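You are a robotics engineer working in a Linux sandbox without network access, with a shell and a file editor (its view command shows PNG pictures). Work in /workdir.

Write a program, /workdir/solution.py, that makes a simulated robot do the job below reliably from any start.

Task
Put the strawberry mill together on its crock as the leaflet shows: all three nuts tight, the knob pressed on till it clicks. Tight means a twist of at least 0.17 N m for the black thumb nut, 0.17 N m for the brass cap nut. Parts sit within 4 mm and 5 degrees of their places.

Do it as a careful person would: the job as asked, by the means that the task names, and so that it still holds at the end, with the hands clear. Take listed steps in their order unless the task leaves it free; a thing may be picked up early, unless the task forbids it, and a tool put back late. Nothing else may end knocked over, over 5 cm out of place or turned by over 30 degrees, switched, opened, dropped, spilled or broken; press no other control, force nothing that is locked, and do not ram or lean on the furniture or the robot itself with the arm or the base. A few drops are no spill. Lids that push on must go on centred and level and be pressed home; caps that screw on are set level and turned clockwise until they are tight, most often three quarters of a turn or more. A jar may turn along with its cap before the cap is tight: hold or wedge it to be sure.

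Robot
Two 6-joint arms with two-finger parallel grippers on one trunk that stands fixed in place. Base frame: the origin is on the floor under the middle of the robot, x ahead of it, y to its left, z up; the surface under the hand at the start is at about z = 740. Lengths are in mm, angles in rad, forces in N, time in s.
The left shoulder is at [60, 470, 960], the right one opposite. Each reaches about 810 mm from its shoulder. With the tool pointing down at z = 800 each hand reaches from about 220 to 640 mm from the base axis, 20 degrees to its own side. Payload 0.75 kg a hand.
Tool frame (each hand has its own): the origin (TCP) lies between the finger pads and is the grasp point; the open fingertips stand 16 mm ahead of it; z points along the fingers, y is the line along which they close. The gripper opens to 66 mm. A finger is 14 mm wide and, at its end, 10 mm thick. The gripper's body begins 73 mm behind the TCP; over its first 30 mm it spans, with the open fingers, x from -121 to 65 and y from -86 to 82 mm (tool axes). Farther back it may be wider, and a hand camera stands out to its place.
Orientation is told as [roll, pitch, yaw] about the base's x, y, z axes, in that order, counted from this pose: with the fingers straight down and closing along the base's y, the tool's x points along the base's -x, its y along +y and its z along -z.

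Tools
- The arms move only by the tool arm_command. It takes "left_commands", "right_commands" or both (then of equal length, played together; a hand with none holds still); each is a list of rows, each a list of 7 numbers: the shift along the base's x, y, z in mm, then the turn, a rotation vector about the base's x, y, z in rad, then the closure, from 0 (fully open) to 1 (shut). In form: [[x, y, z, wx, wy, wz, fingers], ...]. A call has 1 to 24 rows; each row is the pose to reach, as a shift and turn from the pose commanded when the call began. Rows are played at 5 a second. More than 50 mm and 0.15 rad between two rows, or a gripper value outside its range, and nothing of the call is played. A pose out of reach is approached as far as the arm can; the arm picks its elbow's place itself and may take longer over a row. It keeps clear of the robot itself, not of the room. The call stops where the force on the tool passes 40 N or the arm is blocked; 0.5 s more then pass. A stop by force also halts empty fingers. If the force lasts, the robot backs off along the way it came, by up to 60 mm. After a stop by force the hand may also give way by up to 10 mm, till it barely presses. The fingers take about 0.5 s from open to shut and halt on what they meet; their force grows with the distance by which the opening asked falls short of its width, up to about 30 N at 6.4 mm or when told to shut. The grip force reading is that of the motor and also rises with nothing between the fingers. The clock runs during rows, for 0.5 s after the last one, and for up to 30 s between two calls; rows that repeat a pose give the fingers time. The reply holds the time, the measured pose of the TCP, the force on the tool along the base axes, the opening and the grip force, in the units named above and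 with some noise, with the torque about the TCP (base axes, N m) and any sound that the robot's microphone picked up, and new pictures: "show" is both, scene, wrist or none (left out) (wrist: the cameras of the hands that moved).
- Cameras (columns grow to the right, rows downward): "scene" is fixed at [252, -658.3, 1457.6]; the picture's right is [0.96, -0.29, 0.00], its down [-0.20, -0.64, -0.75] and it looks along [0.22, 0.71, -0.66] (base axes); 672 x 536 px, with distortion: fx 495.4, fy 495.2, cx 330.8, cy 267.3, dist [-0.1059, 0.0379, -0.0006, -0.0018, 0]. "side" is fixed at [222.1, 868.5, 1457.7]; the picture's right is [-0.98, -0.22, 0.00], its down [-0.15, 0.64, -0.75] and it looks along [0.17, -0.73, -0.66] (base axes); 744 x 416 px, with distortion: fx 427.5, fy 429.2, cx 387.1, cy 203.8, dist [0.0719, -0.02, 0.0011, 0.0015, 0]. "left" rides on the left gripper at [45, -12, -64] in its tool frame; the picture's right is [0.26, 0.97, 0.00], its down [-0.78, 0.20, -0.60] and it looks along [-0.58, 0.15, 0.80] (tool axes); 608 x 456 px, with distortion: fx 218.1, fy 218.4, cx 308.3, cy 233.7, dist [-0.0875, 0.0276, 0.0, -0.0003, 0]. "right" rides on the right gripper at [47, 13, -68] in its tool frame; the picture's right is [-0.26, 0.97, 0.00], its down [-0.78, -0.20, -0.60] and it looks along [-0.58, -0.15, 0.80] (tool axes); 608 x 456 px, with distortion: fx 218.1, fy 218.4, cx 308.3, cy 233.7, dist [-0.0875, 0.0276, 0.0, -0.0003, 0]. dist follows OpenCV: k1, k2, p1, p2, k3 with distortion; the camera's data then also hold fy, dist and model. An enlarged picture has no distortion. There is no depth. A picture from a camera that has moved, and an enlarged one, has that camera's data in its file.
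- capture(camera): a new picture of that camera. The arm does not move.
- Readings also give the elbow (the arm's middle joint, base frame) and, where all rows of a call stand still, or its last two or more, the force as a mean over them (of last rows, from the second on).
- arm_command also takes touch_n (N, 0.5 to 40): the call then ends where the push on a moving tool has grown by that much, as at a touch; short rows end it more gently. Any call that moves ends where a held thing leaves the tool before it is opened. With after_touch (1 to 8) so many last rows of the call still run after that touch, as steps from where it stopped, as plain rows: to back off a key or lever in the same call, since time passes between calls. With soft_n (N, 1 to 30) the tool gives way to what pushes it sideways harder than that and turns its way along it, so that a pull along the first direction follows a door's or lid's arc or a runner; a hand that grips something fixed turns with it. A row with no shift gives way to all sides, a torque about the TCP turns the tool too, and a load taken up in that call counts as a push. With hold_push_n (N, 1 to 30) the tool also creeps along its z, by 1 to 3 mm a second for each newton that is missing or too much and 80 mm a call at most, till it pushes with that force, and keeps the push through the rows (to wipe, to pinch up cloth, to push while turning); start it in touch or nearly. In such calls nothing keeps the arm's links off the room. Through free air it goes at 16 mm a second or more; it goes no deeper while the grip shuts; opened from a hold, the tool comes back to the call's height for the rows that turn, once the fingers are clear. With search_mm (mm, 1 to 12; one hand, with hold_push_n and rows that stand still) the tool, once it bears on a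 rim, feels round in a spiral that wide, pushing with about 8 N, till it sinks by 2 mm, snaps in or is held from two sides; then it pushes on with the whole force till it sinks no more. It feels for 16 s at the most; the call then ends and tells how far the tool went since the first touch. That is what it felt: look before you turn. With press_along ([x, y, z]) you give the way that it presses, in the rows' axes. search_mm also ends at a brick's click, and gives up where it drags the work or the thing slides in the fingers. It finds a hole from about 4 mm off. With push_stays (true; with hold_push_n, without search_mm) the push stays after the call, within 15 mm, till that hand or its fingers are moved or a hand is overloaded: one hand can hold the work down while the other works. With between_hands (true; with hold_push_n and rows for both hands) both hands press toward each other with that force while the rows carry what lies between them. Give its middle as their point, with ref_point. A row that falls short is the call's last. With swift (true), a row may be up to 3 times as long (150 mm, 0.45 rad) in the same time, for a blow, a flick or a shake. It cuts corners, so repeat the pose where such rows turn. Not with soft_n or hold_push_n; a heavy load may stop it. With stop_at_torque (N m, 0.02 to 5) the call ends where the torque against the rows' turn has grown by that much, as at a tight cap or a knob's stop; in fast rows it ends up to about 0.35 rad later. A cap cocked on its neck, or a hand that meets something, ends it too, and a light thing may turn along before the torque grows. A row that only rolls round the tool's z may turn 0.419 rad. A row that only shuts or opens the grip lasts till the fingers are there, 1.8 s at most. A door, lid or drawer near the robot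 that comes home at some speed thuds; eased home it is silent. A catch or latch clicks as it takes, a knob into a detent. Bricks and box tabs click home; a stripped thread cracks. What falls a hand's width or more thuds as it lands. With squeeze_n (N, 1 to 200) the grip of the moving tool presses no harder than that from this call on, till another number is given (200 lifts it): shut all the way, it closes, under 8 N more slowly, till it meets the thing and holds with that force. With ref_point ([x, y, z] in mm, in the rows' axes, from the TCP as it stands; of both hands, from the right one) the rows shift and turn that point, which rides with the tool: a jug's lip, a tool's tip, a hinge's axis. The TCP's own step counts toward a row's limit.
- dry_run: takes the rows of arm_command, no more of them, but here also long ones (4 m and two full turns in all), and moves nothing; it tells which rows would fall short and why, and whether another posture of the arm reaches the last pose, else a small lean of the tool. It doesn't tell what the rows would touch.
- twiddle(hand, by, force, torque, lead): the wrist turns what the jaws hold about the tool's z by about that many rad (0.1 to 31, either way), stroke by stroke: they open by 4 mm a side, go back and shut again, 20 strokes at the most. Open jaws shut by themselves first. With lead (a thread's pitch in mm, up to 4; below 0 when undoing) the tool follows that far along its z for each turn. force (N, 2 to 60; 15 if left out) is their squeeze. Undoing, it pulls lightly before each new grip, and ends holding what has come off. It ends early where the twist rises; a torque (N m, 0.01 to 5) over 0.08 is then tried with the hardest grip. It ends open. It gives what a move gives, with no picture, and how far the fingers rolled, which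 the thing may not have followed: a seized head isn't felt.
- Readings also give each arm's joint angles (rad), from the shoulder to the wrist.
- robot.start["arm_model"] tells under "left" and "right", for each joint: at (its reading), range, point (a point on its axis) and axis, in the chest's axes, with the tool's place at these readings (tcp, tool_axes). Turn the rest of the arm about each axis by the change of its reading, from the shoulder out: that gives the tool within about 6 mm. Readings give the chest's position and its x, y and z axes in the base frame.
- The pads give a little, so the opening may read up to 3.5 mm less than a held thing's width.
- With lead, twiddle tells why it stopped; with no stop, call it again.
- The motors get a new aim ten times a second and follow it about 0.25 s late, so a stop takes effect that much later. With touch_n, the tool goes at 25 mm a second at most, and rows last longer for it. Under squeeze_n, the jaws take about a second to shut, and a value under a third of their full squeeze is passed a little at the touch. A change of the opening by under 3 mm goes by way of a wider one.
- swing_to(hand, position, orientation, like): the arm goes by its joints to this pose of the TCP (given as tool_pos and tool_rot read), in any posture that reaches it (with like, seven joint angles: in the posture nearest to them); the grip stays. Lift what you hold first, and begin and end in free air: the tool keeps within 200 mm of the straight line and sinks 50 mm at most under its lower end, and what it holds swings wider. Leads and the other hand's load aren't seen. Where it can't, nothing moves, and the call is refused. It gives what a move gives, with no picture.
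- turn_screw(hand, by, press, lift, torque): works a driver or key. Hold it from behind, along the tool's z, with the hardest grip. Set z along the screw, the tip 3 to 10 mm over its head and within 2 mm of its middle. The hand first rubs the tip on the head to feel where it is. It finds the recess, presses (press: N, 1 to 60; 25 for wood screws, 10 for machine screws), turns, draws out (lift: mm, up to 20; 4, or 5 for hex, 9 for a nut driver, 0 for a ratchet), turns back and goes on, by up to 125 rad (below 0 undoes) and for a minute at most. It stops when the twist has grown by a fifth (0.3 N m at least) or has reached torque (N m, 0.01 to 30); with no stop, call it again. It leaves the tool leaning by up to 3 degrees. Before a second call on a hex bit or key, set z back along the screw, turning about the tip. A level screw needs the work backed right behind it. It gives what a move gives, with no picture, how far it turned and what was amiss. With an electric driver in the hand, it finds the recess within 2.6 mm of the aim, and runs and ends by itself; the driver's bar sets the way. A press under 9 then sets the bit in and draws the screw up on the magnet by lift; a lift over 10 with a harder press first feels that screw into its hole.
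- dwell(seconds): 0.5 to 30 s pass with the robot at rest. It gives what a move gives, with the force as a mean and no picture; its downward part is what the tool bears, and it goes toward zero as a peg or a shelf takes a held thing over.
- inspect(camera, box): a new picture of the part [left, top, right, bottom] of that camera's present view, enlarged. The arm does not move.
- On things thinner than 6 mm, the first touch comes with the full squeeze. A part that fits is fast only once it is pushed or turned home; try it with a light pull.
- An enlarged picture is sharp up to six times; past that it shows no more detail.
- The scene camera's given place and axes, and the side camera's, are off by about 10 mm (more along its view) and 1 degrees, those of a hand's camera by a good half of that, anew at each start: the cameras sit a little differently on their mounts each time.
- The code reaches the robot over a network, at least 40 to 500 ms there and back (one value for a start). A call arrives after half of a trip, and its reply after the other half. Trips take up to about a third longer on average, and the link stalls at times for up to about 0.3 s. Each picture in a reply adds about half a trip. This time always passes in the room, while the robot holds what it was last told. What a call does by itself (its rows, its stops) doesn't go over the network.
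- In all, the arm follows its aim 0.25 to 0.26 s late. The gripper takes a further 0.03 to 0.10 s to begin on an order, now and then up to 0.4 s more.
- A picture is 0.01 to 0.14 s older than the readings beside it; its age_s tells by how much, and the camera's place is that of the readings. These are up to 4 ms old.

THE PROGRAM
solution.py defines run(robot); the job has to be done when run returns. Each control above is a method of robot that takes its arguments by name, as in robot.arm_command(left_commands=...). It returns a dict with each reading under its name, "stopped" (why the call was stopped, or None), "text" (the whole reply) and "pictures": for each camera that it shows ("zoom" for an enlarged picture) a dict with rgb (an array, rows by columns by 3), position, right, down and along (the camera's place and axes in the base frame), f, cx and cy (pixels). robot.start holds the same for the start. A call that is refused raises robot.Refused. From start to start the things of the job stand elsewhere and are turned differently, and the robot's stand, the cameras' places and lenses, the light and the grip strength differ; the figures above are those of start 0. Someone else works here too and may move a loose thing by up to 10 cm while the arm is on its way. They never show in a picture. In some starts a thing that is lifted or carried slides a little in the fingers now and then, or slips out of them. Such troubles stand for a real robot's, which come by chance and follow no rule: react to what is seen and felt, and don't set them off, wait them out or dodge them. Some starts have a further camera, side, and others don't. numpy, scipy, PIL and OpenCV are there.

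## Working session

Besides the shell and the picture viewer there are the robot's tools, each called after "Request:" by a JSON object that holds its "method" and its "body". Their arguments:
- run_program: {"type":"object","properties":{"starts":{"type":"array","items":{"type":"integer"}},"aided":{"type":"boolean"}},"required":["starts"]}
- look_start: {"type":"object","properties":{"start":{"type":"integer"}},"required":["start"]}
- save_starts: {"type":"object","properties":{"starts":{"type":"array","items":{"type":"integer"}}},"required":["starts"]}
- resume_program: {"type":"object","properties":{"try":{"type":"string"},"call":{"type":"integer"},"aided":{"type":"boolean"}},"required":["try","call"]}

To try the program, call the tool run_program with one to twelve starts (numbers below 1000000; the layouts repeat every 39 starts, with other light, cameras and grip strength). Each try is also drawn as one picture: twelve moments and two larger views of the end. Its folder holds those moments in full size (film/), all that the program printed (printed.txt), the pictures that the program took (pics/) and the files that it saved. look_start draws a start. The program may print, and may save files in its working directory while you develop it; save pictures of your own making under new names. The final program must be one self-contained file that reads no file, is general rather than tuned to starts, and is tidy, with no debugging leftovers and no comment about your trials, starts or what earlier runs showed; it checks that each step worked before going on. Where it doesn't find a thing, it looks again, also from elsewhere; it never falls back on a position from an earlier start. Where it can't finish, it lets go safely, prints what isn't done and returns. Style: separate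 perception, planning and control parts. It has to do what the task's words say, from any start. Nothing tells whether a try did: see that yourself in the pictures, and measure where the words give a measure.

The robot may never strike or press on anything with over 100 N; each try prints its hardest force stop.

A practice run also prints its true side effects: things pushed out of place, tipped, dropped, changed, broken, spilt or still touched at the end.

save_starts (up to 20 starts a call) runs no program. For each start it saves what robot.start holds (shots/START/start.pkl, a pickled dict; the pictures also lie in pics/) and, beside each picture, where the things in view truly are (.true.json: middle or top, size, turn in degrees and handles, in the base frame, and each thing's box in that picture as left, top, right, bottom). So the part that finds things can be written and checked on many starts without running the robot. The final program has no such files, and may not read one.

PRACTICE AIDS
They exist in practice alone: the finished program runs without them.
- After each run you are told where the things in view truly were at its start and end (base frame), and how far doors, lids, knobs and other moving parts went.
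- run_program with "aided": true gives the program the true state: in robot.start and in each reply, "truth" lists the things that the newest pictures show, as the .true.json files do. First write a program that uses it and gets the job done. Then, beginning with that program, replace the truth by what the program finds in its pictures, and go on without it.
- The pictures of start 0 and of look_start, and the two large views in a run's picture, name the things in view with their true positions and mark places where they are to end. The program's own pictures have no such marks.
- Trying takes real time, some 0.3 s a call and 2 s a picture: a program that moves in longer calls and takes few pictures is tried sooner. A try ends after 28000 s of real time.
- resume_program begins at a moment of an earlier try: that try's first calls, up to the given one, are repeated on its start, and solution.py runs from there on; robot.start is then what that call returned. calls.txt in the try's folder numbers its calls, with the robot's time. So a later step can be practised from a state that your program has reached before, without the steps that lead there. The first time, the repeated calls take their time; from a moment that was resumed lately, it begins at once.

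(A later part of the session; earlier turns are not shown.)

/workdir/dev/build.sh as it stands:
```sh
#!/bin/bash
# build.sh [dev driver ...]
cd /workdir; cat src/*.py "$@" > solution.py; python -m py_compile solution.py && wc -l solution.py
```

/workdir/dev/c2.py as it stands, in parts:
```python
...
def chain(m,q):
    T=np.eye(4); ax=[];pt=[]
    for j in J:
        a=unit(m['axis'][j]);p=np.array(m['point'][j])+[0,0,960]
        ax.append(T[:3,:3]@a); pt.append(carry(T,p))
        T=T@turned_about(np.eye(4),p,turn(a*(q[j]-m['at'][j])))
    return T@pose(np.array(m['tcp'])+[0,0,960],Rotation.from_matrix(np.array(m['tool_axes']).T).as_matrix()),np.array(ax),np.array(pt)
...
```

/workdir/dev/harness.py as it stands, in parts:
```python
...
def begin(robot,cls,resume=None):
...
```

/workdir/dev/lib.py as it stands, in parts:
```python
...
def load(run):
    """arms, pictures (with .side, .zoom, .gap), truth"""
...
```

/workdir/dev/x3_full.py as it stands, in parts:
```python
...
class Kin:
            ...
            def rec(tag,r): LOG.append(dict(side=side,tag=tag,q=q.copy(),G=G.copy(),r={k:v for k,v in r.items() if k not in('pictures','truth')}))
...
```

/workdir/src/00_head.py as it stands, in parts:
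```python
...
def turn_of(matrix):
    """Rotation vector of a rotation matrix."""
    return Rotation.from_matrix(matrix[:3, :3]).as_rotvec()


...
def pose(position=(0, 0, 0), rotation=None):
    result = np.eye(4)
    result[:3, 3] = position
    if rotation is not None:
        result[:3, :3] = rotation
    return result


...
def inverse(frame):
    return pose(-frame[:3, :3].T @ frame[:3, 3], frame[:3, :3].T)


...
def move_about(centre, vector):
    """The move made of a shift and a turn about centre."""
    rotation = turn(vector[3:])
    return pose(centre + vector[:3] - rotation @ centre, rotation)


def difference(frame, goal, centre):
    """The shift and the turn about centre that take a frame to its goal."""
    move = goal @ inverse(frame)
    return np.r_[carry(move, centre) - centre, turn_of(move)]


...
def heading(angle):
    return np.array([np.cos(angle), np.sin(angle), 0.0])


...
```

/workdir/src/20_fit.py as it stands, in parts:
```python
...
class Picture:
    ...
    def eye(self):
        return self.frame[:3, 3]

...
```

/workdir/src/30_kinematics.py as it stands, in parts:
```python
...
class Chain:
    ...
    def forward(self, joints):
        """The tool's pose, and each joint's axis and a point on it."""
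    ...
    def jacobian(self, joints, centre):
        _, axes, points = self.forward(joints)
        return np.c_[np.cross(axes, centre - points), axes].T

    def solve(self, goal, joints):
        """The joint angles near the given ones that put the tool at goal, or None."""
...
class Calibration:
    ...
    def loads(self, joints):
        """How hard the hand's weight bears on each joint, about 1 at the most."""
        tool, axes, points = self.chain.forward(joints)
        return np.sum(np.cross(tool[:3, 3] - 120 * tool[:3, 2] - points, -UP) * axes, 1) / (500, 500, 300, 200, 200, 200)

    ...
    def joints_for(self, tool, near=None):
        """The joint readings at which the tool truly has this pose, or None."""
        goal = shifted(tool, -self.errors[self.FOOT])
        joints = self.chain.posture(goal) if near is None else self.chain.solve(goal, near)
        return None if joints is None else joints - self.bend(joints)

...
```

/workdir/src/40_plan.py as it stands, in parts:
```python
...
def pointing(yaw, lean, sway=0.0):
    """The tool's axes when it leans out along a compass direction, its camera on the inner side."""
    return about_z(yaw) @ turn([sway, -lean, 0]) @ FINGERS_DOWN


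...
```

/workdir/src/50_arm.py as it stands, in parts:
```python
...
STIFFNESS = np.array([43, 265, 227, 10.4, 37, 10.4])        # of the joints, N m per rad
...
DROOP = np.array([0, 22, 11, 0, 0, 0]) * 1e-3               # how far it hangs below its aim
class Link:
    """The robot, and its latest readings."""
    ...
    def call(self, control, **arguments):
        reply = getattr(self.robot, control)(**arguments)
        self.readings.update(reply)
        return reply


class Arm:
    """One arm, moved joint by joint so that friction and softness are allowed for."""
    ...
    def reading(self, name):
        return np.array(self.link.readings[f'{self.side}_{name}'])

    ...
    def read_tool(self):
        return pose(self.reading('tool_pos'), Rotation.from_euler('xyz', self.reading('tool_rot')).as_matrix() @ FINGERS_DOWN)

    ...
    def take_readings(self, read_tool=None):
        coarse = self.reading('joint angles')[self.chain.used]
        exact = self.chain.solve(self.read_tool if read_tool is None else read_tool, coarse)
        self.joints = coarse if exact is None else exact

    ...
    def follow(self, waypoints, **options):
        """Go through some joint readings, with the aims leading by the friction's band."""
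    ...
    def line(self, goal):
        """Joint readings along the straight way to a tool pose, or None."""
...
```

```bash
cd /workdir; cat > dev/fr6.py <<'E'
exec(open('/workdir/dev/lib.py').read())
for run,s in(('011_start1',1),('009_start0',0)):
  log=pickle.load(open(f'runs/{run}/rec.pkl','rb')); st=pickle.load(open(f'/workdir/shots/{s}/start.pkl','rb'))
  for side in('left','right'):
    class R: start=st
    link=Link(R); A=Arm(link,side); link.readings.update(log[0][2]); A.take_readings(); aim=A.read_tool; X=[]
    for n,(name,k,r) in enumerate(log):
        rows=k.get(side+'_commands'); link.readings.update(r); A.take_readings()
        if rows and not(s==0 and 66<n<80):
            aim=move_about(aim[:3,3],np.array(rows[-1][:6]))@aim; qa=A.chain.solve(aim,A.joints)
            J=A.chain.jacobian(A.joints,A.read_tool[:3,3]); w=np.r_[A.reading('contact_force')/1000,A.reading('ft_torque')]
            X.append((qa-A.joints,-J.T@w,np.linalg.inv(J),A.calibration.loads(A.joints),turn_of(aim@inverse(log[0][2] and Arm(Link(R),side).read_tool)) if 0 else 0))
    L=np.array([x[0] for x in X])*1e3; Tq=np.array([x[1] for x in X])
    if s==1:
        print(run,side)
        for j in range(6):
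            c=np.polyfit(Tq[:,j],L[:,j],1); print('  ',j,'K',round(1e3/c[0],1),'off',round(c[1],1),'resid',round(np.std(L[:,j]-np.polyval(c,Tq[:,j])),2),'lead range',np.percentile(Tq[:,j]/STIFFNESS[j]*1e3,(3,25,50,75,97)).round(1))
    else: print(side);print((Tq/STIFFNESS*1e3).round(0).T)
E
python dev/fr6.py
```

```text
011_start1 left
   0 K 340.2 off 4.1 resid 2.34 lead range [-14.5  -5.3  -0.6   4.1  10.6]
   1 K 484.4 off -10.7 resid 9.01 lead range [-9.1 -4.6 -0.8  2.1  5.8]
   2 K 1128.7 off -3.7 resid 4.27 lead range [-14.2  -6.6   0.2   7.1  17.6]
   3 K 355.3 off -17.5 resid 1.75 lead range [-24.4  -9.3  -1.8   5.   18.9]
   4 K 1126.1 off -4.9 resid 4.27 lead range [-60.8 -26.6   9.   37.   89.8]
   5 K 28.7 off 4.8 resid 2.48 lead range [-10.5  -5.2  -2.3   0.7   8.7]
011_start1 right
   0 K 333.4 off 5.7 resid 2.54 lead range [-12.3  -4.7  -0.3   4.6  16. ]
   1 K 1133.4 off -7.9 resid 8.75 lead range [-7.9 -3.6 -1.   2.   5.7]
   2 K 895.0 off -12.8 resid 3.16 lead range [-14.6  -5.5   0.8   6.5  16.3]
   3 K 346.2 off -17.5 resid 2.84 lead range [-22.5 -10.7  -2.5   5.6  25.3]
   4 K 2806.3 off 1.9 resid 2.99 lead range [-68.4 -20.4   7.8  38.1  85.1]
   5 K 23.1 off 7.4 resid 1.64 lead range [-11.5  -5.1  -2.4   0.1  10.6]
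left
[[-10.   2.   9.  10.   6.   6.  -7. -14.  17. -15. -19.  19.   5.  -5.   3.  16.  -3.   7.   9.  12.   2.   4.  20.  -4.  -8.  -2. -10.  -4.]
 [  1.  -2.  -7.   0.  -7.  -1.  -0.  -0.  -2.   1.  -2.  -0.  -0.  -6.   0.  -1.   0.  -0.  -5.   9.   5.  -2. -10.  -5.  -5.  -3.  -8.   0.]
 [  9. -13. -19.  13. -18.  12.  -5.  13. -12.  -6. -13.  14.  13. -17.  -3.  13.  10.   1. -18.   7.   6.   8.  -7.   1.   2.  -7.  -8.  10.]
 [-40.   4.  10.  19.   3.  14. -16. -15. -12.  -2.   6.  31.  14.  -2.   4.  31. -23.  16.  12.  28.  10.   0.  21.  -7.  -6.   2. -19. -22.]
 [ 29. -46. -77.  59. -80.  53. -18.  36. -43. -29. -46.  52.  48. -73. -18.  54.  41.   3. -80.   8.  13.  51.  -3.  22.  29. -16.  -4.  41.]
 [ -9.  -1.  -5.   4.  -2.  -4.  -9.  -3.   7.  -6. -11.  12.   8.  -8.  -9.  14. -10.  -0.   8.  12.  12.  -7.  -6. -11.   5.   7.   2.  -9.]]
right
[[  -6.    6.    4.   10.    9.   -5.  -14.    5.  -23.   -2.   -7.  -10.   -6.    5.   17.   -0.]
 [   1.   -4.   -5.    2.   -6.    1.    6.   -0.   -2.    2.   -3.   -2.   -3.   -9.    4.    1.]
 [  11.  -14.  -19.   15.  -18.   14.    6.   10.  -13.   14.    5.  -12.  -14.  -20.   19.   11.]
 [ -18.    6.    6.   20.   10.   -6.  -25.   -1.    5.   34.   13.  -13.    3.   22.   24.  -17.]
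 [  35.  -48.  -85.   57.  -83.   58.    7.   31.  -46.   46.   28.  -41.  -43. -108.   89.   41.]
 [  -5.   -3.   -1.   -2.    6.   -0.   -3.    0.  -12.    2.    6.    1.    0.    8.   11.   -7.]]
```

```bash
cd /workdir; cat > dev/fr7.py <<'E'
exec(open('/workdir/dev/lib.py').read())
for run,s in(('011_start1',1),):
  log=pickle.load(open(f'runs/{run}/rec.pkl','rb')); st=pickle.load(open(f'/workdir/shots/{s}/start.pkl','rb'))
  for side in('left','right'):
    class R: start=st
    link=Link(R); A=Arm(link,side); link.readings.update(log[0][2]); A.take_readings(); aim=A.read_tool; X=[]
    for n,(name,k,r) in enumerate(log):
        rows=k.get(side+'_commands'); link.readings.update(r); A.take_readings()
        if rows:
            aim=move_about(aim[:3,3],np.array(rows[-1][:6]))@aim; qa=A.chain.solve(aim,A.joints)
            J=A.chain.jacobian(A.joints,A.read_tool[:3,3]); w=np.r_[A.reading('contact_force'),A.reading('ft_torque')]
            X.append((qa-A.joints,w))
    L=np.array([x[0] for x in X[3:]])*1e3; Wm=np.array([x[1] for x in X[3:]])
    c,res,*_=np.linalg.lstsq(np.c_[L,np.ones(len(L))],Wm,rcond=None); print(side);print(np.round(c.T[:,:6]*np.array([1,1,1,100,100,100])[:,None],2),np.sqrt(res/len(L)),Wm.std(0))
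    J[:3]/=1000; print(np.round(-np.linalg.inv(J).T*STIFFNESS/1000*np.array([1,1,1,100,100,100])[:,None],2))
E
python dev/fr7.py
```

```text
left
[[-0.32 -0.54  0.93 -0.04  1.48  0.17]
 [ 0.19  0.08 -0.17  0.09 -0.26 -0.07]
 [-0.07  0.1   0.26  0.02  0.27  0.  ]
 [-0.25  0.06  0.32  0.04  0.32 -0.13]
 [-0.73 -0.16  0.09  0.44  0.44  0.1 ]
 [-1.84  0.02  0.12 -0.75  0.1   0.09]] [3.51 0.72 0.93 0.05 0.08 0.03] [7.92 1.4  1.83 0.06 0.08 0.05]
[[  0.01  -1.29   2.02   0.    -0.15   0.  ]
 [  0.08   0.19  -0.3    0.     0.02   0.02]
 [  0.     0.1    0.6   -0.    -0.11   0.  ]
 [ -1.56  -3.85   5.79   1.02  -0.97  -0.45]
 [  0.23 -25.88  39.98  -0.15  -6.56   0.09]
 [  0.04  -0.28   0.44  -0.02  -0.07  -1.03]]
right
[[ 0.38 -0.6   0.95  0.2   1.58 -0.36]
 [-0.17 -0.1   0.16 -0.02  0.27  0.04]
 [-0.02  0.09  0.28  0.03  0.28  0.01]
 [ 0.5   0.04 -0.36 -0.69 -0.33 -0.39]
 [ 0.88 -0.23  0.16  0.13  0.38 -0.51]
 [ 1.48 -0.01 -0.13  0.74  0.01  0.49]] [3.38 0.71 0.9  0.05 0.08 0.02] [7.89 1.37 1.56 0.05 0.08 0.06]
[[  0.01  -1.3    2.02   0.    -0.15   0.  ]
 [ -0.08  -0.19   0.3   -0.    -0.02  -0.02]
 [ -0.     0.1    0.6   -0.    -0.11   0.  ]
 [  1.56   3.9   -5.88  -1.02   0.98   0.46]
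 [  0.23 -25.95  40.28  -0.15  -6.6    0.09]
 [ -0.02   0.29  -0.46   0.02   0.07   1.03]]
```

```bash
cd /workdir; cat > dev/e3.py <<'E'


def main(robot):
    job=begin(robot,Workshop); D=[]
    for A in job.arms[:1]:
        sg=1 if A.side=='right' else -1; az=sg*.15
        q=A.calibration.joints_for(pose(np.r_[(A.shoulder+540*heading(az))[:2],930],pointing(az,0))); A.follow([q])
        aim=A.joints-DROOP+A.lead
        def go(rows,tag):
            nonlocal aim
            base=A.chain.forward(aim)[0]
            job.link.call('arm_command',**{A.side+'_commands':[[*map(float,difference(base,A.chain.forward(aim+r)[0],base[:3,3])),0] for r in rows]})
            aim=aim+rows[-1]; A.take_readings(); D.append((A.side,tag,aim.copy(),A.joints.copy(),A.reading('contact_force')))
        w=np.eye(6)[0]*1e-3
        for tag,jit in enumerate(([0],[0]*5,[.6,-.6,.6,-.6,0],[2,-2,2,-2,0],[4,-4,4,-4,0],[2,-2]*5+[0])):
            e=np.zeros(6); e[[1,4]]=3e-3
            for k in [1]*6+[-1]*24+[1]*18: go([e*k+w*j for j in jit],tag)
    pickle.dump(D,open('fr.pkl','wb'))
E
dev/build.sh dev/harness.py dev/e3.py; cat > dev/fr4.py <<'E'
exec(open('/workdir/dev/lib.py').read())
D=pickle.load(open(sys.argv[1]+'/fr.pkl','rb')); tags=sorted({d[1] for d in D})
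W=np.full((3*300,len(tags)*300,3),255,np.uint8)
for col,tag in enumerate(tags):
    for row,j in enumerate((1,4,2)):
        S=[d for d in D if d[1]==tag]
        a=np.array([d[2][min(j,4) if j!=2 else 1] for d in S])*1e3; q=np.array([d[3][j] for d in S])*1e3
        P=lambda x,y:(int(col*300+150+x*3.6),int(row*300+150-y*3.6))
        cv2.line(W,P(-38,-38),P(38,38),(200,200,200))
        for t in range(-30,31,10): cv2.line(W,P(t,-40),P(t,40),(235,235,235)); cv2.line(W,P(-38,t),P(38,t),(235,235,235))
        pts=[P(x-(a.max()+a.min())/2,y-(q.max()+q.min())/2) for x,y in zip(a,q)]
        for k,(u,v) in enumerate(zip(pts,pts[1:])): cv2.line(W,u,v,(200,0,0) if k<6 else (0,0,220) if k<30 else (0,150,0)); cv2.circle(W,v,2,(0,0,0),-1)
cv2.imwrite('view/a.png',W)
E
```

```text
1534 solution.py
```

Request:
{"method": "run_program", "body": {"starts": [1], "aided": true}}

```text
start 1: the program ran to its end; ended at 515 s after 289 calls; force stops 0; side effects: none; picture: runs/012_start1/film.png
truly, at the start (base frame, mm): stoneware crock middle [573.0, 48.0, 795.0], turned -13.0 degrees; mill hopper middle [579.0, 278.0, 775.0], turned -178.0 degrees; sieve disc middle [407.0, 312.0, 754.0], turned -94.0 degrees; mill paddle middle [375.0, -37.0, 773.0], turned 12.0 degrees; red bridge bar middle [505.0, -255.0, 759.0], turned 0.0 degrees; mill crank middle [545.0, -158.0, 761.0], turned -117.0 degrees; black thumb nut middle [361.0, -203.0, 751.0], turned 86.0 degrees; black thumb nut middle [357.0, -462.0, 747.0], turned -163.0 degrees; brass cap nut middle [626.0, -144.0, 748.0], turned 124.0 degrees; red crank knob middle [447.0, -463.0, 757.0], turned -23.0 degrees; yellow hopper tray middle [498.0, 319.0, 749.0], turned -84.0 degrees; yellow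 crank tray middle [505.0, -305.0, 748.0], turned -90.0 degrees
truly, at the end (base frame, mm): stoneware crock middle [573.0, 48.0, 795.0], turned -13.0 degrees; mill hopper middle [579.0, 278.0, 775.0], turned -178.0 degrees; sieve disc middle [407.0, 312.0, 754.0], turned -94.0 degrees; mill paddle middle [375.0, -37.0, 773.0], turned 12.0 degrees; red bridge bar middle [505.0, -255.0, 759.0], turned 0.0 degrees; mill crank middle [545.0, -158.0, 761.0], turned -117.0 degrees; black thumb nut middle [361.0, -203.0, 751.0], turned 86.0 degrees; black thumb nut middle [357.0, -462.0, 747.0], turned -163.0 degrees; brass cap nut middle [626.0, -144.0, 748.0], turned 124.0 degrees; red crank knob middle [447.0, -463.0, 757.0], turned -23.0 degrees; yellow hopper tray middle [498.0, 319.0, 749.0], turned -84.0 degrees; green napkin middle [814.0, 491.0, 755.0]; yellow crank tray middle [505.0, -305.0, 748.0], turned -90.0 degrees; mill leaflet middle [828.0, 21.0, 873.0], turned -90.0 degrees
```

```bash
cd /workdir; python dev/fr4.py runs/012_start1
```

```text
(no output)
```

View /workdir/view/a.png

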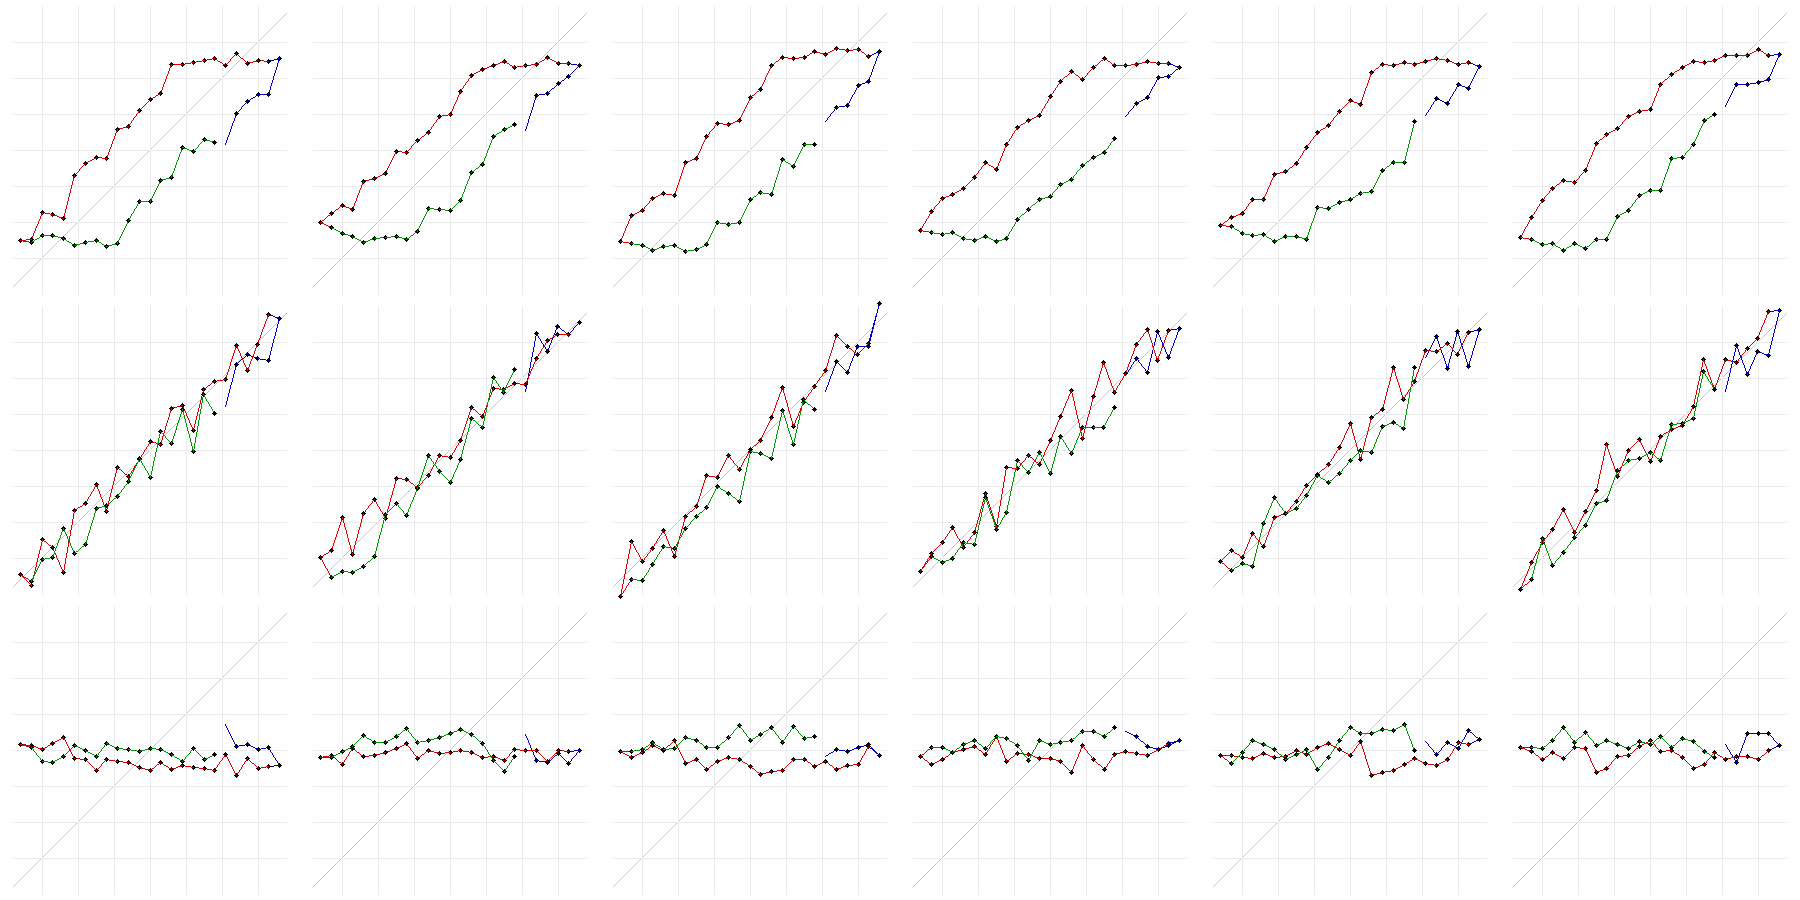

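```bash
cd /workdir; cat > dev/fr8.py <<'E'
exec(open('/workdir/dev/lib.py').read())
D=pickle.load(open('runs/012_start1/fr.pkl','rb')); a0=D[0][2]
dev=np.array([d[3][4]-d[2][4] for d in D]).reshape(6,48)*1e3; dev-=dev.mean()
F=np.array([d[4][0] for d in D]).reshape(6,48)
for k in range(6):
    print(k,dev[k,11:30][::-1].round().astype(int)); print(' ',dev[k,29:48].round().astype(int), np.corrcoef(dev[k,11:29][::-1],dev[k,30:48])[0,1].round(2))
x=dev.ravel(); print([round(np.corrcoef(x[:-l],x[l:])[0,1],2) for l in range(1,8)])
E
python dev/fr8.py
```

```text
0 [ 3 -3  7  2 -8  6  5  7 -3  6  1  2  4  0  7  5 -5  4  3]
  [  3  -1   2  -1   4  -6  -6   1  -1  -2  -1   3  -6   4  -2   4 -10   2  -6] -0.02
1 [ 6  5 12 -2  7  8 -1  7  4 -1 -1  2 -2  0  6  1  5  2  1]
  [ 6 -2 -3 -7 -8 -8  0  0 -6 -1  5 -3 -9 -5  3 -3  8  1  5] -0.01
2 [-4  9  0  1  3 -7  1  1  6  3  5 -1  1  1  4 10 -4 -1  1]
  [ -4  -2  -5  -4  -2  -5  -3  -2  -3   0  -5 -10   1  -3  -7   3  -9   0  -6] 0.49
3 [ 3  5  5  6 -3 -2  6 -6  7  4  5 -1  3  7 11 -5  3 10 -2]
  [ 3  4 -1 -3 -1 -5  5 -7 -5  7  0  3 -6  1 -7 -2 -5 -8 -6] 0.05
4 [ 4  4 -1  3 -4  2  0  0  1  1  1  3  7 -6  2  1 10 -2  0]
  [  4  -1  -2  -6   3   7  -1  -2  -1   1  -4  -4  -4  -4  -7  -3  -5 -10   4] -0.16
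5 [-4  0  3  3  6 -4 -1  2 12  0  4  4 -5 -1 -2 -4 -2  9 -3]
  [-4 -5  4 -7 -6 -5 -5 -2 -4  2  1 -1 -2 -8 -1 -3 -5  5 -3] 0.26
[np.float64(0.07), np.float64(0.18), np.float64(0.13), np.float64(0.11), np.float64(0.11), np.float64(0.07), np.float64(0.17)]
```

```bash
cd /workdir; ls; wc -l src/*.py dev/*.py; cat src/00_head.py src/10_shape.py src/15_parts.py
```

```text
__pycache__
dev
pics
runs
shots
solution.py
src
start0
view
   118 src/00_head.py
   184 src/10_shape.py
   163 src/15_parts.py
   335 src/20_fit.py
   113 src/30_kinematics.py
    91 src/32_calibrate.py
   220 src/40_plan.py
   169 src/50_arm.py
    43 src/60_job.py
    19 dev/c1.py
    34 dev/c2.py
    57 dev/e1.py
    17 dev/e2.py
    18 dev/e3.py
    11 dev/f1.py
    27 dev/f2.py
    14 dev/f3.py
    44 dev/f4.py
    55 dev/f5.py
    43 dev/f6.py
    13 dev/fr1.py
    23 dev/fr2.py
    14 dev/fr3.py
    13 dev/fr4.py
     7 dev/fr5.py
    18 dev/fr6.py
    15 dev/fr7.py
     7 dev/fr8.py
    20 dev/g1.py
    31 dev/g2.py
    50 dev/g3.py
    20 dev/g4.py
    69 dev/geo.py
    80 dev/harness.py
     9 dev/l2.py
     8 dev/l3.py
    10 dev/lay.py
    53 dev/lib.py
    12 dev/m.py
    17 dev/mont.py
    27 dev/ortho.py
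    21 dev/plan.py
     7 dev/q.py
    11 dev/q2.py
    19 dev/rec.py
     8 dev/showlog.py
    22 dev/t1.py
     5 dev/t2.py
    21 dev/t3.py
     7 dev/t4.py
     8 dev/truth.py
    39 dev/x1.py
    40 dev/x2.py
   147 dev/x3_full.py
    33 dev/x4.py
    56 dev/xlib.py
  2735 total
"""Assemble the strawberry mill on its crock.

The file has five parts: geometry, the parts' shapes, perception, control and
planning, followed by the job itself.  Lengths are in mm, angles in rad.  A pose
is a 4 x 4 matrix; a part's frame has its origin in the middle of its underside
and z up.
"""
import copy
import itertools

import cv2
import numpy as np
from scipy import ndimage
from scipy.spatial import ConvexHull, cKDTree
from scipy.spatial.transform import Rotation

# =============================================================================
# Geometry
# =============================================================================

DEG = np.pi / 180
UP = np.array([0.0, 0.0, 1.0])
FINGERS_DOWN = np.diag([-1.0, 1.0, -1.0])


def unit(v):
    v = np.asarray(v, float)
    return v / np.maximum(np.linalg.norm(v, axis=-1, keepdims=True), 1e-9)


def norm(v):
    return float(np.linalg.norm(v))


def wrap(angle, period=2 * np.pi):
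    return (angle + period / 2) % period - period / 2


def turn(vector):
    """Rotation matrix of a rotation vector."""
    return cv2.Rodrigues(np.asarray(vector, float))[0]


def turn_of(matrix):
    """Rotation vector of a rotation matrix."""
    return Rotation.from_matrix(matrix[:3, :3]).as_rotvec()


def about_z(angle):
    return turn([0, 0, angle])


def turn_between(a, b):
    """The smallest rotation that takes direction a to direction b."""
    a, b = unit(a), unit(b)
    axis = np.cross(a, b)
    return turn(unit(axis) * np.arctan2(norm(axis), a @ b))


def pose(position=(0, 0, 0), rotation=None):
    result = np.eye(4)
    result[:3, 3] = position
    if rotation is not None:
        result[:3, :3] = rotation
    return result


def standing(x, y, z, yaw=0.0):
    return pose((x, y, z), about_z(yaw))


def inverse(frame):
    return pose(-frame[:3, :3].T @ frame[:3, 3], frame[:3, :3].T)


def carry(frame, points):
    """Points given in a frame, expressed in that frame's parent."""
    return np.asarray(points, float) @ frame[:3, :3].T + frame[:3, 3]


def shifted(frame, by):
    return pose(frame[:3, 3] + by, frame[:3, :3])


def turned_about(frame, point, rotation):
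    return pose(point + rotation @ (frame[:3, 3] - point), rotation @ frame[:3, :3])


def move_about(centre, vector):
    """The move made of a shift and a turn about centre."""
    rotation = turn(vector[3:])
    return pose(centre + vector[:3] - rotation @ centre, rotation)


def difference(frame, goal, centre):
    """The shift and the turn about centre that take a frame to its goal."""
    move = goal @ inverse(frame)
    return np.r_[carry(move, centre) - centre, turn_of(move)]


def yaw_of(frame):
    return float(np.arctan2(frame[1, 0], frame[0, 0]))


def tilt_of(frame):
    return float(np.arccos(np.clip(frame[2, 2], -1, 1)))


def heading(angle):
    return np.array([np.cos(angle), np.sin(angle), 0.0])


def bearing(vector):
    return float(np.arctan2(vector[1], vector[0]))


def skew(v):
    return np.array([[0, -v[2], v[1]], [v[2], 0, -v[0]], [-v[1], v[0], 0]])


# =============================================================================
# The parts' shapes
# =============================================================================

# A cue tells how the colour changes from a face across its edge, as a direction
# in (brightness, red over blue, red over green).  Its negative suits a hole.
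CUES = np.array([(0, 0, 0), (0, 1, 0), (0, 0, -1), (0, -1, 0), (1, 0, 0), (-1, 0, 0)], float)
PLAIN, COOL, RED, WARM, DARK, BRIGHT = range(6)
SKIN = 0.3


def cue_vectors(cues):
    cues = np.asarray(cues).astype(int)
    return CUES[np.abs(cues)] * np.sign(cues)[..., None]


class Shape:
    """A rigid body as the cameras see it: edges, round walls and solid matter.

    An edge sample is a row of point, tangent, weight and cue; outlines run anticlockwise.
    """

    def __init__(self, spacing, period=0.0):
        self.spacing = spacing
        self.period = period    # the turn after which it looks the same; 0 if it is round
        self.edges = np.zeros((0, 8))
        self.walls = []
        self.solids = []
        self._grid = self._surface = None

    @property
    def middle(self):
        return np.r_[np.mean([self.edges[:, 0].min(), self.edges[:, 0].max()]).round(), 0, self.edges[:, 2].mean()]

    def _line(self, a, b, weight, cue, least=1):
        count = max(least, round(norm(b - a) / self.spacing))
        along = (np.arange(count)[:, None] + 0.5) / count
        return np.c_[a + along * (b - a), np.tile([*unit(b - a), weight, cue], (count, 1))]

    def ring(self, radius, z, cue=PLAIN, weight=1.0, at=(0, 0), skip=None):
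        """A level circular edge; skip(x, y) marks stretches where there is none."""
        count = max(20, int(2 * np.pi * round(radius) / self.spacing))
        a = (np.arange(count) + 0.5) * 2 * np.pi / count
        x, y, one = at[0] + radius * np.cos(a), at[1] + radius * np.sin(a), np.ones(count)
        rows = np.c_[x, y, z * one, -np.sin(a), np.cos(a), 0 * one, weight * one, cue * one]
        self.edges = np.vstack([self.edges, rows if skip is None else rows[~skip(x, y)]])

    def path(self, corners, cue=PLAIN, weight=1.0):
        """Straight edges through the given corners."""
        corners = np.asarray(corners, float)
        self.edges = np.vstack([self.edges] + [self._line(a, b, weight, cue) for a, b in zip(corners, corners[1:])])

    def outline(self, corners, z, cue=PLAIN, weight=1.0, closed=True):
        self.path([(x, y, z) for x, y in list(corners) + list(corners[:closed])], cue, weight)

    def wall(self, r0, z0, r1, z1, cue=PLAIN, weight=1.0, at=(0, 0)):
        """A round wall, whose outline depends on the viewpoint."""
        self.walls.append((np.array(at, float), r0, z0, r1, z1, weight, cue))

    def lathe(self, profile, at=(0, 0)):
        """Solid matter: a polygon of (radius, z) turned about an upright axis."""
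        profile = np.array(profile, float)
        reach = profile[:, 0].max()
        low = (at[0] - reach, at[1] - reach, profile[:, 1].min())
        high = (at[0] + reach, at[1] + reach, profile[:, 1].max())
        mirrored = np.where(profile[:, :1] == 0, profile - (2, 0), profile)
        self.solids.append((low, high, lambda x, y, z: within(mirrored, np.hypot(x - at[0], y - at[1]), z)))

    def rod(self, radius, z0, z1, at=(0, 0)):
        self.lathe([(0, z0), (radius, z0), (radius, z1), (0, z1)], at)

    def prism(self, corners, z0, z1, holes=()):
        """Solid matter: a polygon raised from z0 to z1, less round holes (x, y, radius)."""
        corners = np.array(corners, float)

        def inside(x, y, z):
            solid = within(corners, x, y) & (z > z0 + SKIN) & (z < z1 - SKIN)
            for hx, hy, radius in holes:
                solid &= np.hypot(x - hx, y - hy) > radius + SKIN
            return solid
        self.solids.append(((*corners.min(0), z0), (*corners.max(0), z1), inside))

    def hull(self, corners):
        """Solid matter: the convex hull of some corners."""
        corners = np.array(corners, float)
        faces = ConvexHull(corners).equations

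        def inside(x, y, z):
            return np.all([a * x + b * y + c * z + d < -SKIN for a, b, c, d in faces], axis=0)
        self.solids.append((corners.min(0), corners.max(0), inside))

    def pin(self, radius, z0, z1, chamfer, weight=1.0, at=(0, 0)):
        """An upright round pin with a chamfered end."""
        self.wall(radius, z0, radius, z1 - chamfer, PLAIN, weight, at)
        self.ring(radius, z1 - chamfer, PLAIN, weight * 0.6, at)
        self.ring(radius - chamfer, z1, PLAIN, weight * 0.6, at)
        self.rod(radius, z0, z1 - chamfer / 2, at)

    def edges_from(self, eye):
        """All edge samples, with the outlines of round walls as seen from eye."""
        rows = [self.edges]
        for at, r0, z0, r1, z1, weight, cue in self.walls:
            away = eye[:2] - at
            cosine = (r0 + (r1 - r0) * (eye[2] - z0) / (z1 - z0)) / max(norm(away), 1e-6)
            for side in (1, -1) if abs(cosine) < 0.9 else ():
                out = heading(bearing(away) + side * np.arccos(cosine))
                rows.append(self._line((*at, z0) + r0 * out, (*at, z1) + r1 * out, weight, cue * side, 3))
        return np.vstack(rows)

    def grid(self):
        """The solid matter as (lowest corner, cell size, boolean cells)."""
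        if self._grid is None:
            low = np.min([s[0] for s in self.solids], axis=0) - 2
            high = np.max([s[1] for s in self.solids], axis=0) + 2
            cell = 0.5 if np.prod(high - low) < 6e5 else 1.0 if np.prod(high - low) < 5e6 else 4.0
            low, high = low - cell, high + cell
            axes = [np.arange(a, b, cell) + cell / 2 for a, b in zip(low, high)]
            cells = np.zeros([len(a) for a in axes], bool)
            for a, b, inside in self.solids:
                span = [slice(*np.searchsorted(axis, (u, v))) for axis, u, v in zip(axes, a, b)]
                cells[tuple(span)] |= inside(*np.meshgrid(*[x[s] for x, s in zip(axes, span)], indexing='ij'))
            self._grid = low, cell, cells
        return self._grid

    def surface(self):
        """A search tree of points that cover the surface."""
        if self._surface is None:
            low, cell, cells = self.grid()
            index = np.argwhere(cells & ~ndimage.binary_erosion(cells))
            self._surface = cKDTree(low + cell * (index[np.unique(index // 2 @ (1e8, 1e4, 1), return_index=True)[1]] + 0.5))
        return self._surface

    def cloud(self, spacing):
        points = self.surface().data
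        return points[np.unique(np.floor(points / spacing) @ (1e8, 1e4, 1), return_index=True)[1]]

    def contains(self, points):
        low, cell, cells = self.grid()
        index = np.clip(((points - low) / cell).astype(int), 0, np.array(cells.shape) - 1)
        return cells[index[..., 0], index[..., 1], index[..., 2]]

    def hides(self, points, eye):
        """Which of the points this body hides from eye (all in its own frame)."""
        low, cell, cells = self.grid()
        high = low + cell * np.array(cells.shape)
        ray = unit(eye - points)
        ray[np.abs(ray) < 1e-6] = 1e-6
        a, b = (low - points) / ray, (high - points) / ray
        enter = np.maximum(np.minimum(a, b).max(1), 1.2)
        leave = np.minimum(np.maximum(a, b).min(1), np.linalg.norm(eye - points, axis=1))
        crossing = np.flatnonzero(leave > enter)
        hidden = np.zeros(len(points), bool)
        if len(crossing):
            enter, leave = enter[crossing, None], leave[crossing, None]
            steps = enter + (leave - enter) * np.linspace(0, 1, int((leave - enter).max() / cell / 1.3) + 2)
            hidden[crossing] = self.contains(points[crossing, None] + steps[..., None] * ray[crossing, None]).any(1)
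        return hidden


def within(polygon, x, y):
    """Which points lie inside a polygon by more than the skin's depth."""
    scale = 10
    low = polygon.min(0) - 1
    size = ((polygon.max(0) + 1 - low) * scale).astype(int)
    mask = np.zeros(size[::-1], np.uint8)
    cv2.fillPoly(mask, [np.round((polygon - low) * scale).astype(np.int32)], 1)
    deep = cv2.distanceTransform(mask, cv2.DIST_L2, 3) > SKIN * scale
    column = np.clip(((x - low[0]) * scale).astype(int), 0, size[0] - 1)
    row = np.clip(((y - low[1]) * scale).astype(int), 0, size[1] - 1)
    return deep[row, column]


def rectangle(x0, x1, y0, y1):
    return [(x0, y0), (x1, y0), (x1, y1), (x0, y1)]


def arc(radius, start, end, count, at=(0, 0)):
    return [(at[0] + radius * np.cos(a), at[1] + radius * np.sin(a)) for a in np.linspace(start, end, count)]


def hexagon(across_flats, phase=0.0):
    return arc(across_flats / np.sqrt(3), phase, phase + 300 * DEG, 6)


def crock_shape():
    s = Shape(1.5, np.pi)
    s.ring(69, 105, COOL, skip=lambda x, y: abs(y) < 22)
    s.ring(62.8, 105, -BRIGHT)
    s.wall(69, 8, 69, 100, weight=0.5)
    s.lathe([(0, 0), (63, 0), (69, 6), (69, 105), (65.9, 106), (62.8, 105), (62.8, 6), (0, 6)])
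    ridge = [(14.35, 106), (17.35, 110.6), (21.9, 110.5)]
    for k in (1, -1):
        s.path([(k * 101.9, -k * 19, 102.8), (k * 101.9, k * 19, 102.8)], COOL, 2)
        s.prism(rectangle(k * 64, k * 101.5, -20.6, 20.6), 94, 104.5)
        for j in (1, -1):
            for y, z in ridge:
                s.path([(k * 76.5, j * y, z), (k * 99.5, j * y, z)], weight=2)
            for x in (76, 99.9):
                s.path([(k * x, j * y, z) for y, z in ridge], weight=2)
            s.hull([(k * x, j * y, z) for x in (76, 99.9) for y, z in ridge + [(14.5, 104), (19, 104)]])
    return s


def hopper_shape():
    s = Shape(1.5, np.pi)
    s.ring(68, 49, COOL, skip=lambda x, y: abs(y) < 15)
    s.ring(57.7, 49, -COOL)
    s.ring(46.65, 2.9, COOL)
    s.ring(36.8, 2.9, -COOL)
    s.ring(68, 45.2, weight=0.3, skip=lambda x, y: abs(y) < 15)
    s.lathe([(36.8, 0), (48.7, 0), (60.5, 45.2), (68, 45.2), (68, 49), (57.7, 49), (46.65, 2.9), (36.8, 2.9)])
    for k in (1, -1):
        s.outline([(k * 66.5, -k * 13.3), (k * 99.8, -k * 13.3), (k * 99.8, k * 13.3), (k * 66.5, k * 13.3)],
                  48.6, COOL, closed=False)
        s.prism(rectangle(k * 63, k * 99.8, -13.3, 13.3), 45.2, 48.6)
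        s.pin(2.9, 48.6, 62.8, 0.9, at=(k * STUD_X, 0))
    return s


def sieve_shape():
    s = Shape(0.8)
    s.ring(44, 3, COOL)
    s.ring(44, 0, weight=0.3)
    s.rod(44, 0, 3)
    s.pin(5.5, 3, 21, 2.0)
    return s


def paddle_shape():
    s = Shape(0.7, np.pi)
    s.ring(10.3, 24)
    s.wall(10.3, 6, 10.3, 24, weight=0.5)
    s.rod(10.3, 0, 24)
    s.wall(6, 24, 6, 52)
    s.ring(6, 52, weight=0.5)
    s.rod(6, 0, 52)
    corners = hexagon(9.6, -30 * DEG)
    s.outline(corners, 60)
    s.prism(corners, 51, 60)
    for x, y in corners:
        s.path([(x, y, 52), (x, y, 60)])
    s.pin(2.85, 60, 67, 0.8)
    for start in (0, np.pi):
        rim = np.c_[arc(42, start, start + 120.5 * DEG, 13), np.linspace(3, 19, 13)]
        hub = rim * (0.25, 0.25, 1)
        s.path([hub[0], *rim, hub[-1]], DARK)
        for k in range(0, 12, 2):
            patch = np.vstack([rim[k:k + 3], hub[k:k + 3]])
            s.hull(np.vstack([patch - (0, 0, 0.5), patch - (0, 0, 3)]))
    return s


def bar_shape():
    s = Shape(1.0, np.pi)
    corners = rectangle(-100, 100, -13, 13)
    holes = [(0, 0, 6.3), (STUD_X, 0, 3.5), (-STUD_X, 0, 3.5)]
    s.outline(corners, 6, RED)
    s.outline(corners, 0, RED, 0.5)
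    for x, y, radius in holes:
        s.ring(radius, 6, -RED, at=(x, y))
    s.prism(corners, 0, 6, holes)
    return s


def nut_shape():
    s = Shape(0.5)
    s.ring(12.1, 14, COOL)
    s.ring(3.3, 14, DARK)
    s.wall(12.5, 3, 12.5, 13.5, DARK)
    s.ring(12.5, 3, DARK, 0.5)
    s.lathe([(0, 0), (8, 0), (8, 3), (12.5, 3), (12.5, 14), (0, 14)])
    return s


def drum_shape(radius, height, cue):
    """A plain upright cylinder with a chamfered top."""
    s = Shape(0.5)
    s.ring(radius - 1.2, height)
    s.ring(radius, height - 1.2, cue, 0.6)
    s.wall(radius, 0.5, radius, height - 1.2, cue)
    s.ring(radius, 0.5, cue, 0.5)
    s.lathe([(0, 0), (radius, 0), (radius, height - 1.2), (radius - 1.2, height), (0, height)])
    return s


def crank_shape():
    """The origin lies in the hexagon hole, and x points to the pin."""
    s = Shape(0.6, 2 * np.pi)
    half = arc(7.9, 0, 88.6 * DEG, 5, (56.3, 1.1)) + arc(5.1, 88.6 * DEG, np.pi, 5, (-5.75, 5.4))
    corners = half + [(x, -y) for x, y in half[::-1]]
    s.outline(corners, 7.6, COOL)
    s.outline(corners, 0, weight=0.3)
    s.outline(hexagon(10.05, 30 * DEG), 7.6, -COOL)
    s.prism(corners, 0, 7.6, [(0, 0, 5.2)])
    s.pin(3.9, 7.6, 26, 1.4, at=(CRANK_ARM, 0))
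    return s


def tray_shape(rests):
    """A tray, with x along its long side; rests holds the wooden pieces on it as (outline, height)."""
    s = Shape(3.0, 2 * np.pi)
    s.prism(rectangle(-160, 160, -120, 120), 0, 4)
    for k in (1, -1):
        s.prism(rectangle(k * 153, k * 160, -120, 120), 0, 17)
        s.prism(rectangle(-160, 160, k * 113, k * 120), 0, 17)
    for corners, height in rests:
        s.prism(corners, 0, height)
    return s


def leaflet_shape():
    """The board that leans back; the origin is the middle of its foot."""
    s = Shape(3.0, 2 * np.pi)
    s.hull([(x, y, z) for x, z in ((0, 0), (195, 0), (195, 268), (0, 6)) for y in (-215, 215)])
    return s


def finger_shape(side):
    """One finger of the shut gripper, in the tool's frame; side is the sign of its y."""
    front, rear, outer = (8.35, 0, 16), (-1.55, 0, 16), (8.35, 1.6, 16)
    front_root, rear_root, outer_root = (18.3, 5.3, -35), (-22.4, 5.75, -45), (18.7, 23.9, -35)
    mirror = np.array([1, side, 1.0])
    s = Shape(0.8)
    s.path(np.array([front, rear]) * mirror, weight=3)
    for a, b, share in ((rear, rear_root, 0.7), (outer, outer_root, 0.6)):
        s.path(np.array([a, a + share * np.subtract(b, a)]) * mirror)
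    s.hull(np.array([front, rear, outer, (-1.55, 1.6, 16), front_root, rear_root, outer_root, (-22.4, 26, -45),
                     (21, 7, -44), (21, 26, -44), (18, 7, -60), (18, 26, -60), (-22, 7, -60), (-22, 26, -60)]) * mirror)
    return s


STUD_X = 86.2
CRANK_ARM = 54.3
SHAPES = dict(crock=crock_shape(), hopper=hopper_shape(), sieve=sieve_shape(), paddle=paddle_shape(),
              bar=bar_shape(), nut=nut_shape(), crank=crank_shape(),
              cap=drum_shape(11.5, 17, WARM), knob=drum_shape(11, 34, RED))
SHAPES.update({'left tray': tray_shape([(rectangle(-90, -80, -65, -55), 20)]),
               'right tray': tray_shape([(rectangle(x - 5, x + 5, 0, 100), 16) for x in (-50, 50)]
                                        + [(rectangle(x - 5, x + 5, -85, -35), 16) for x in (65, 95)]),
               'leaflet': leaflet_shape(), 'second nut': SHAPES['nut']})
FINGERS = {side: finger_shape(side) for side in (1, -1)}


def fingers_at(tool, gap):
    return [Body(shape, tool @ pose((0, side * gap / 2, 0))) for side, shape in FINGERS.items()]
```

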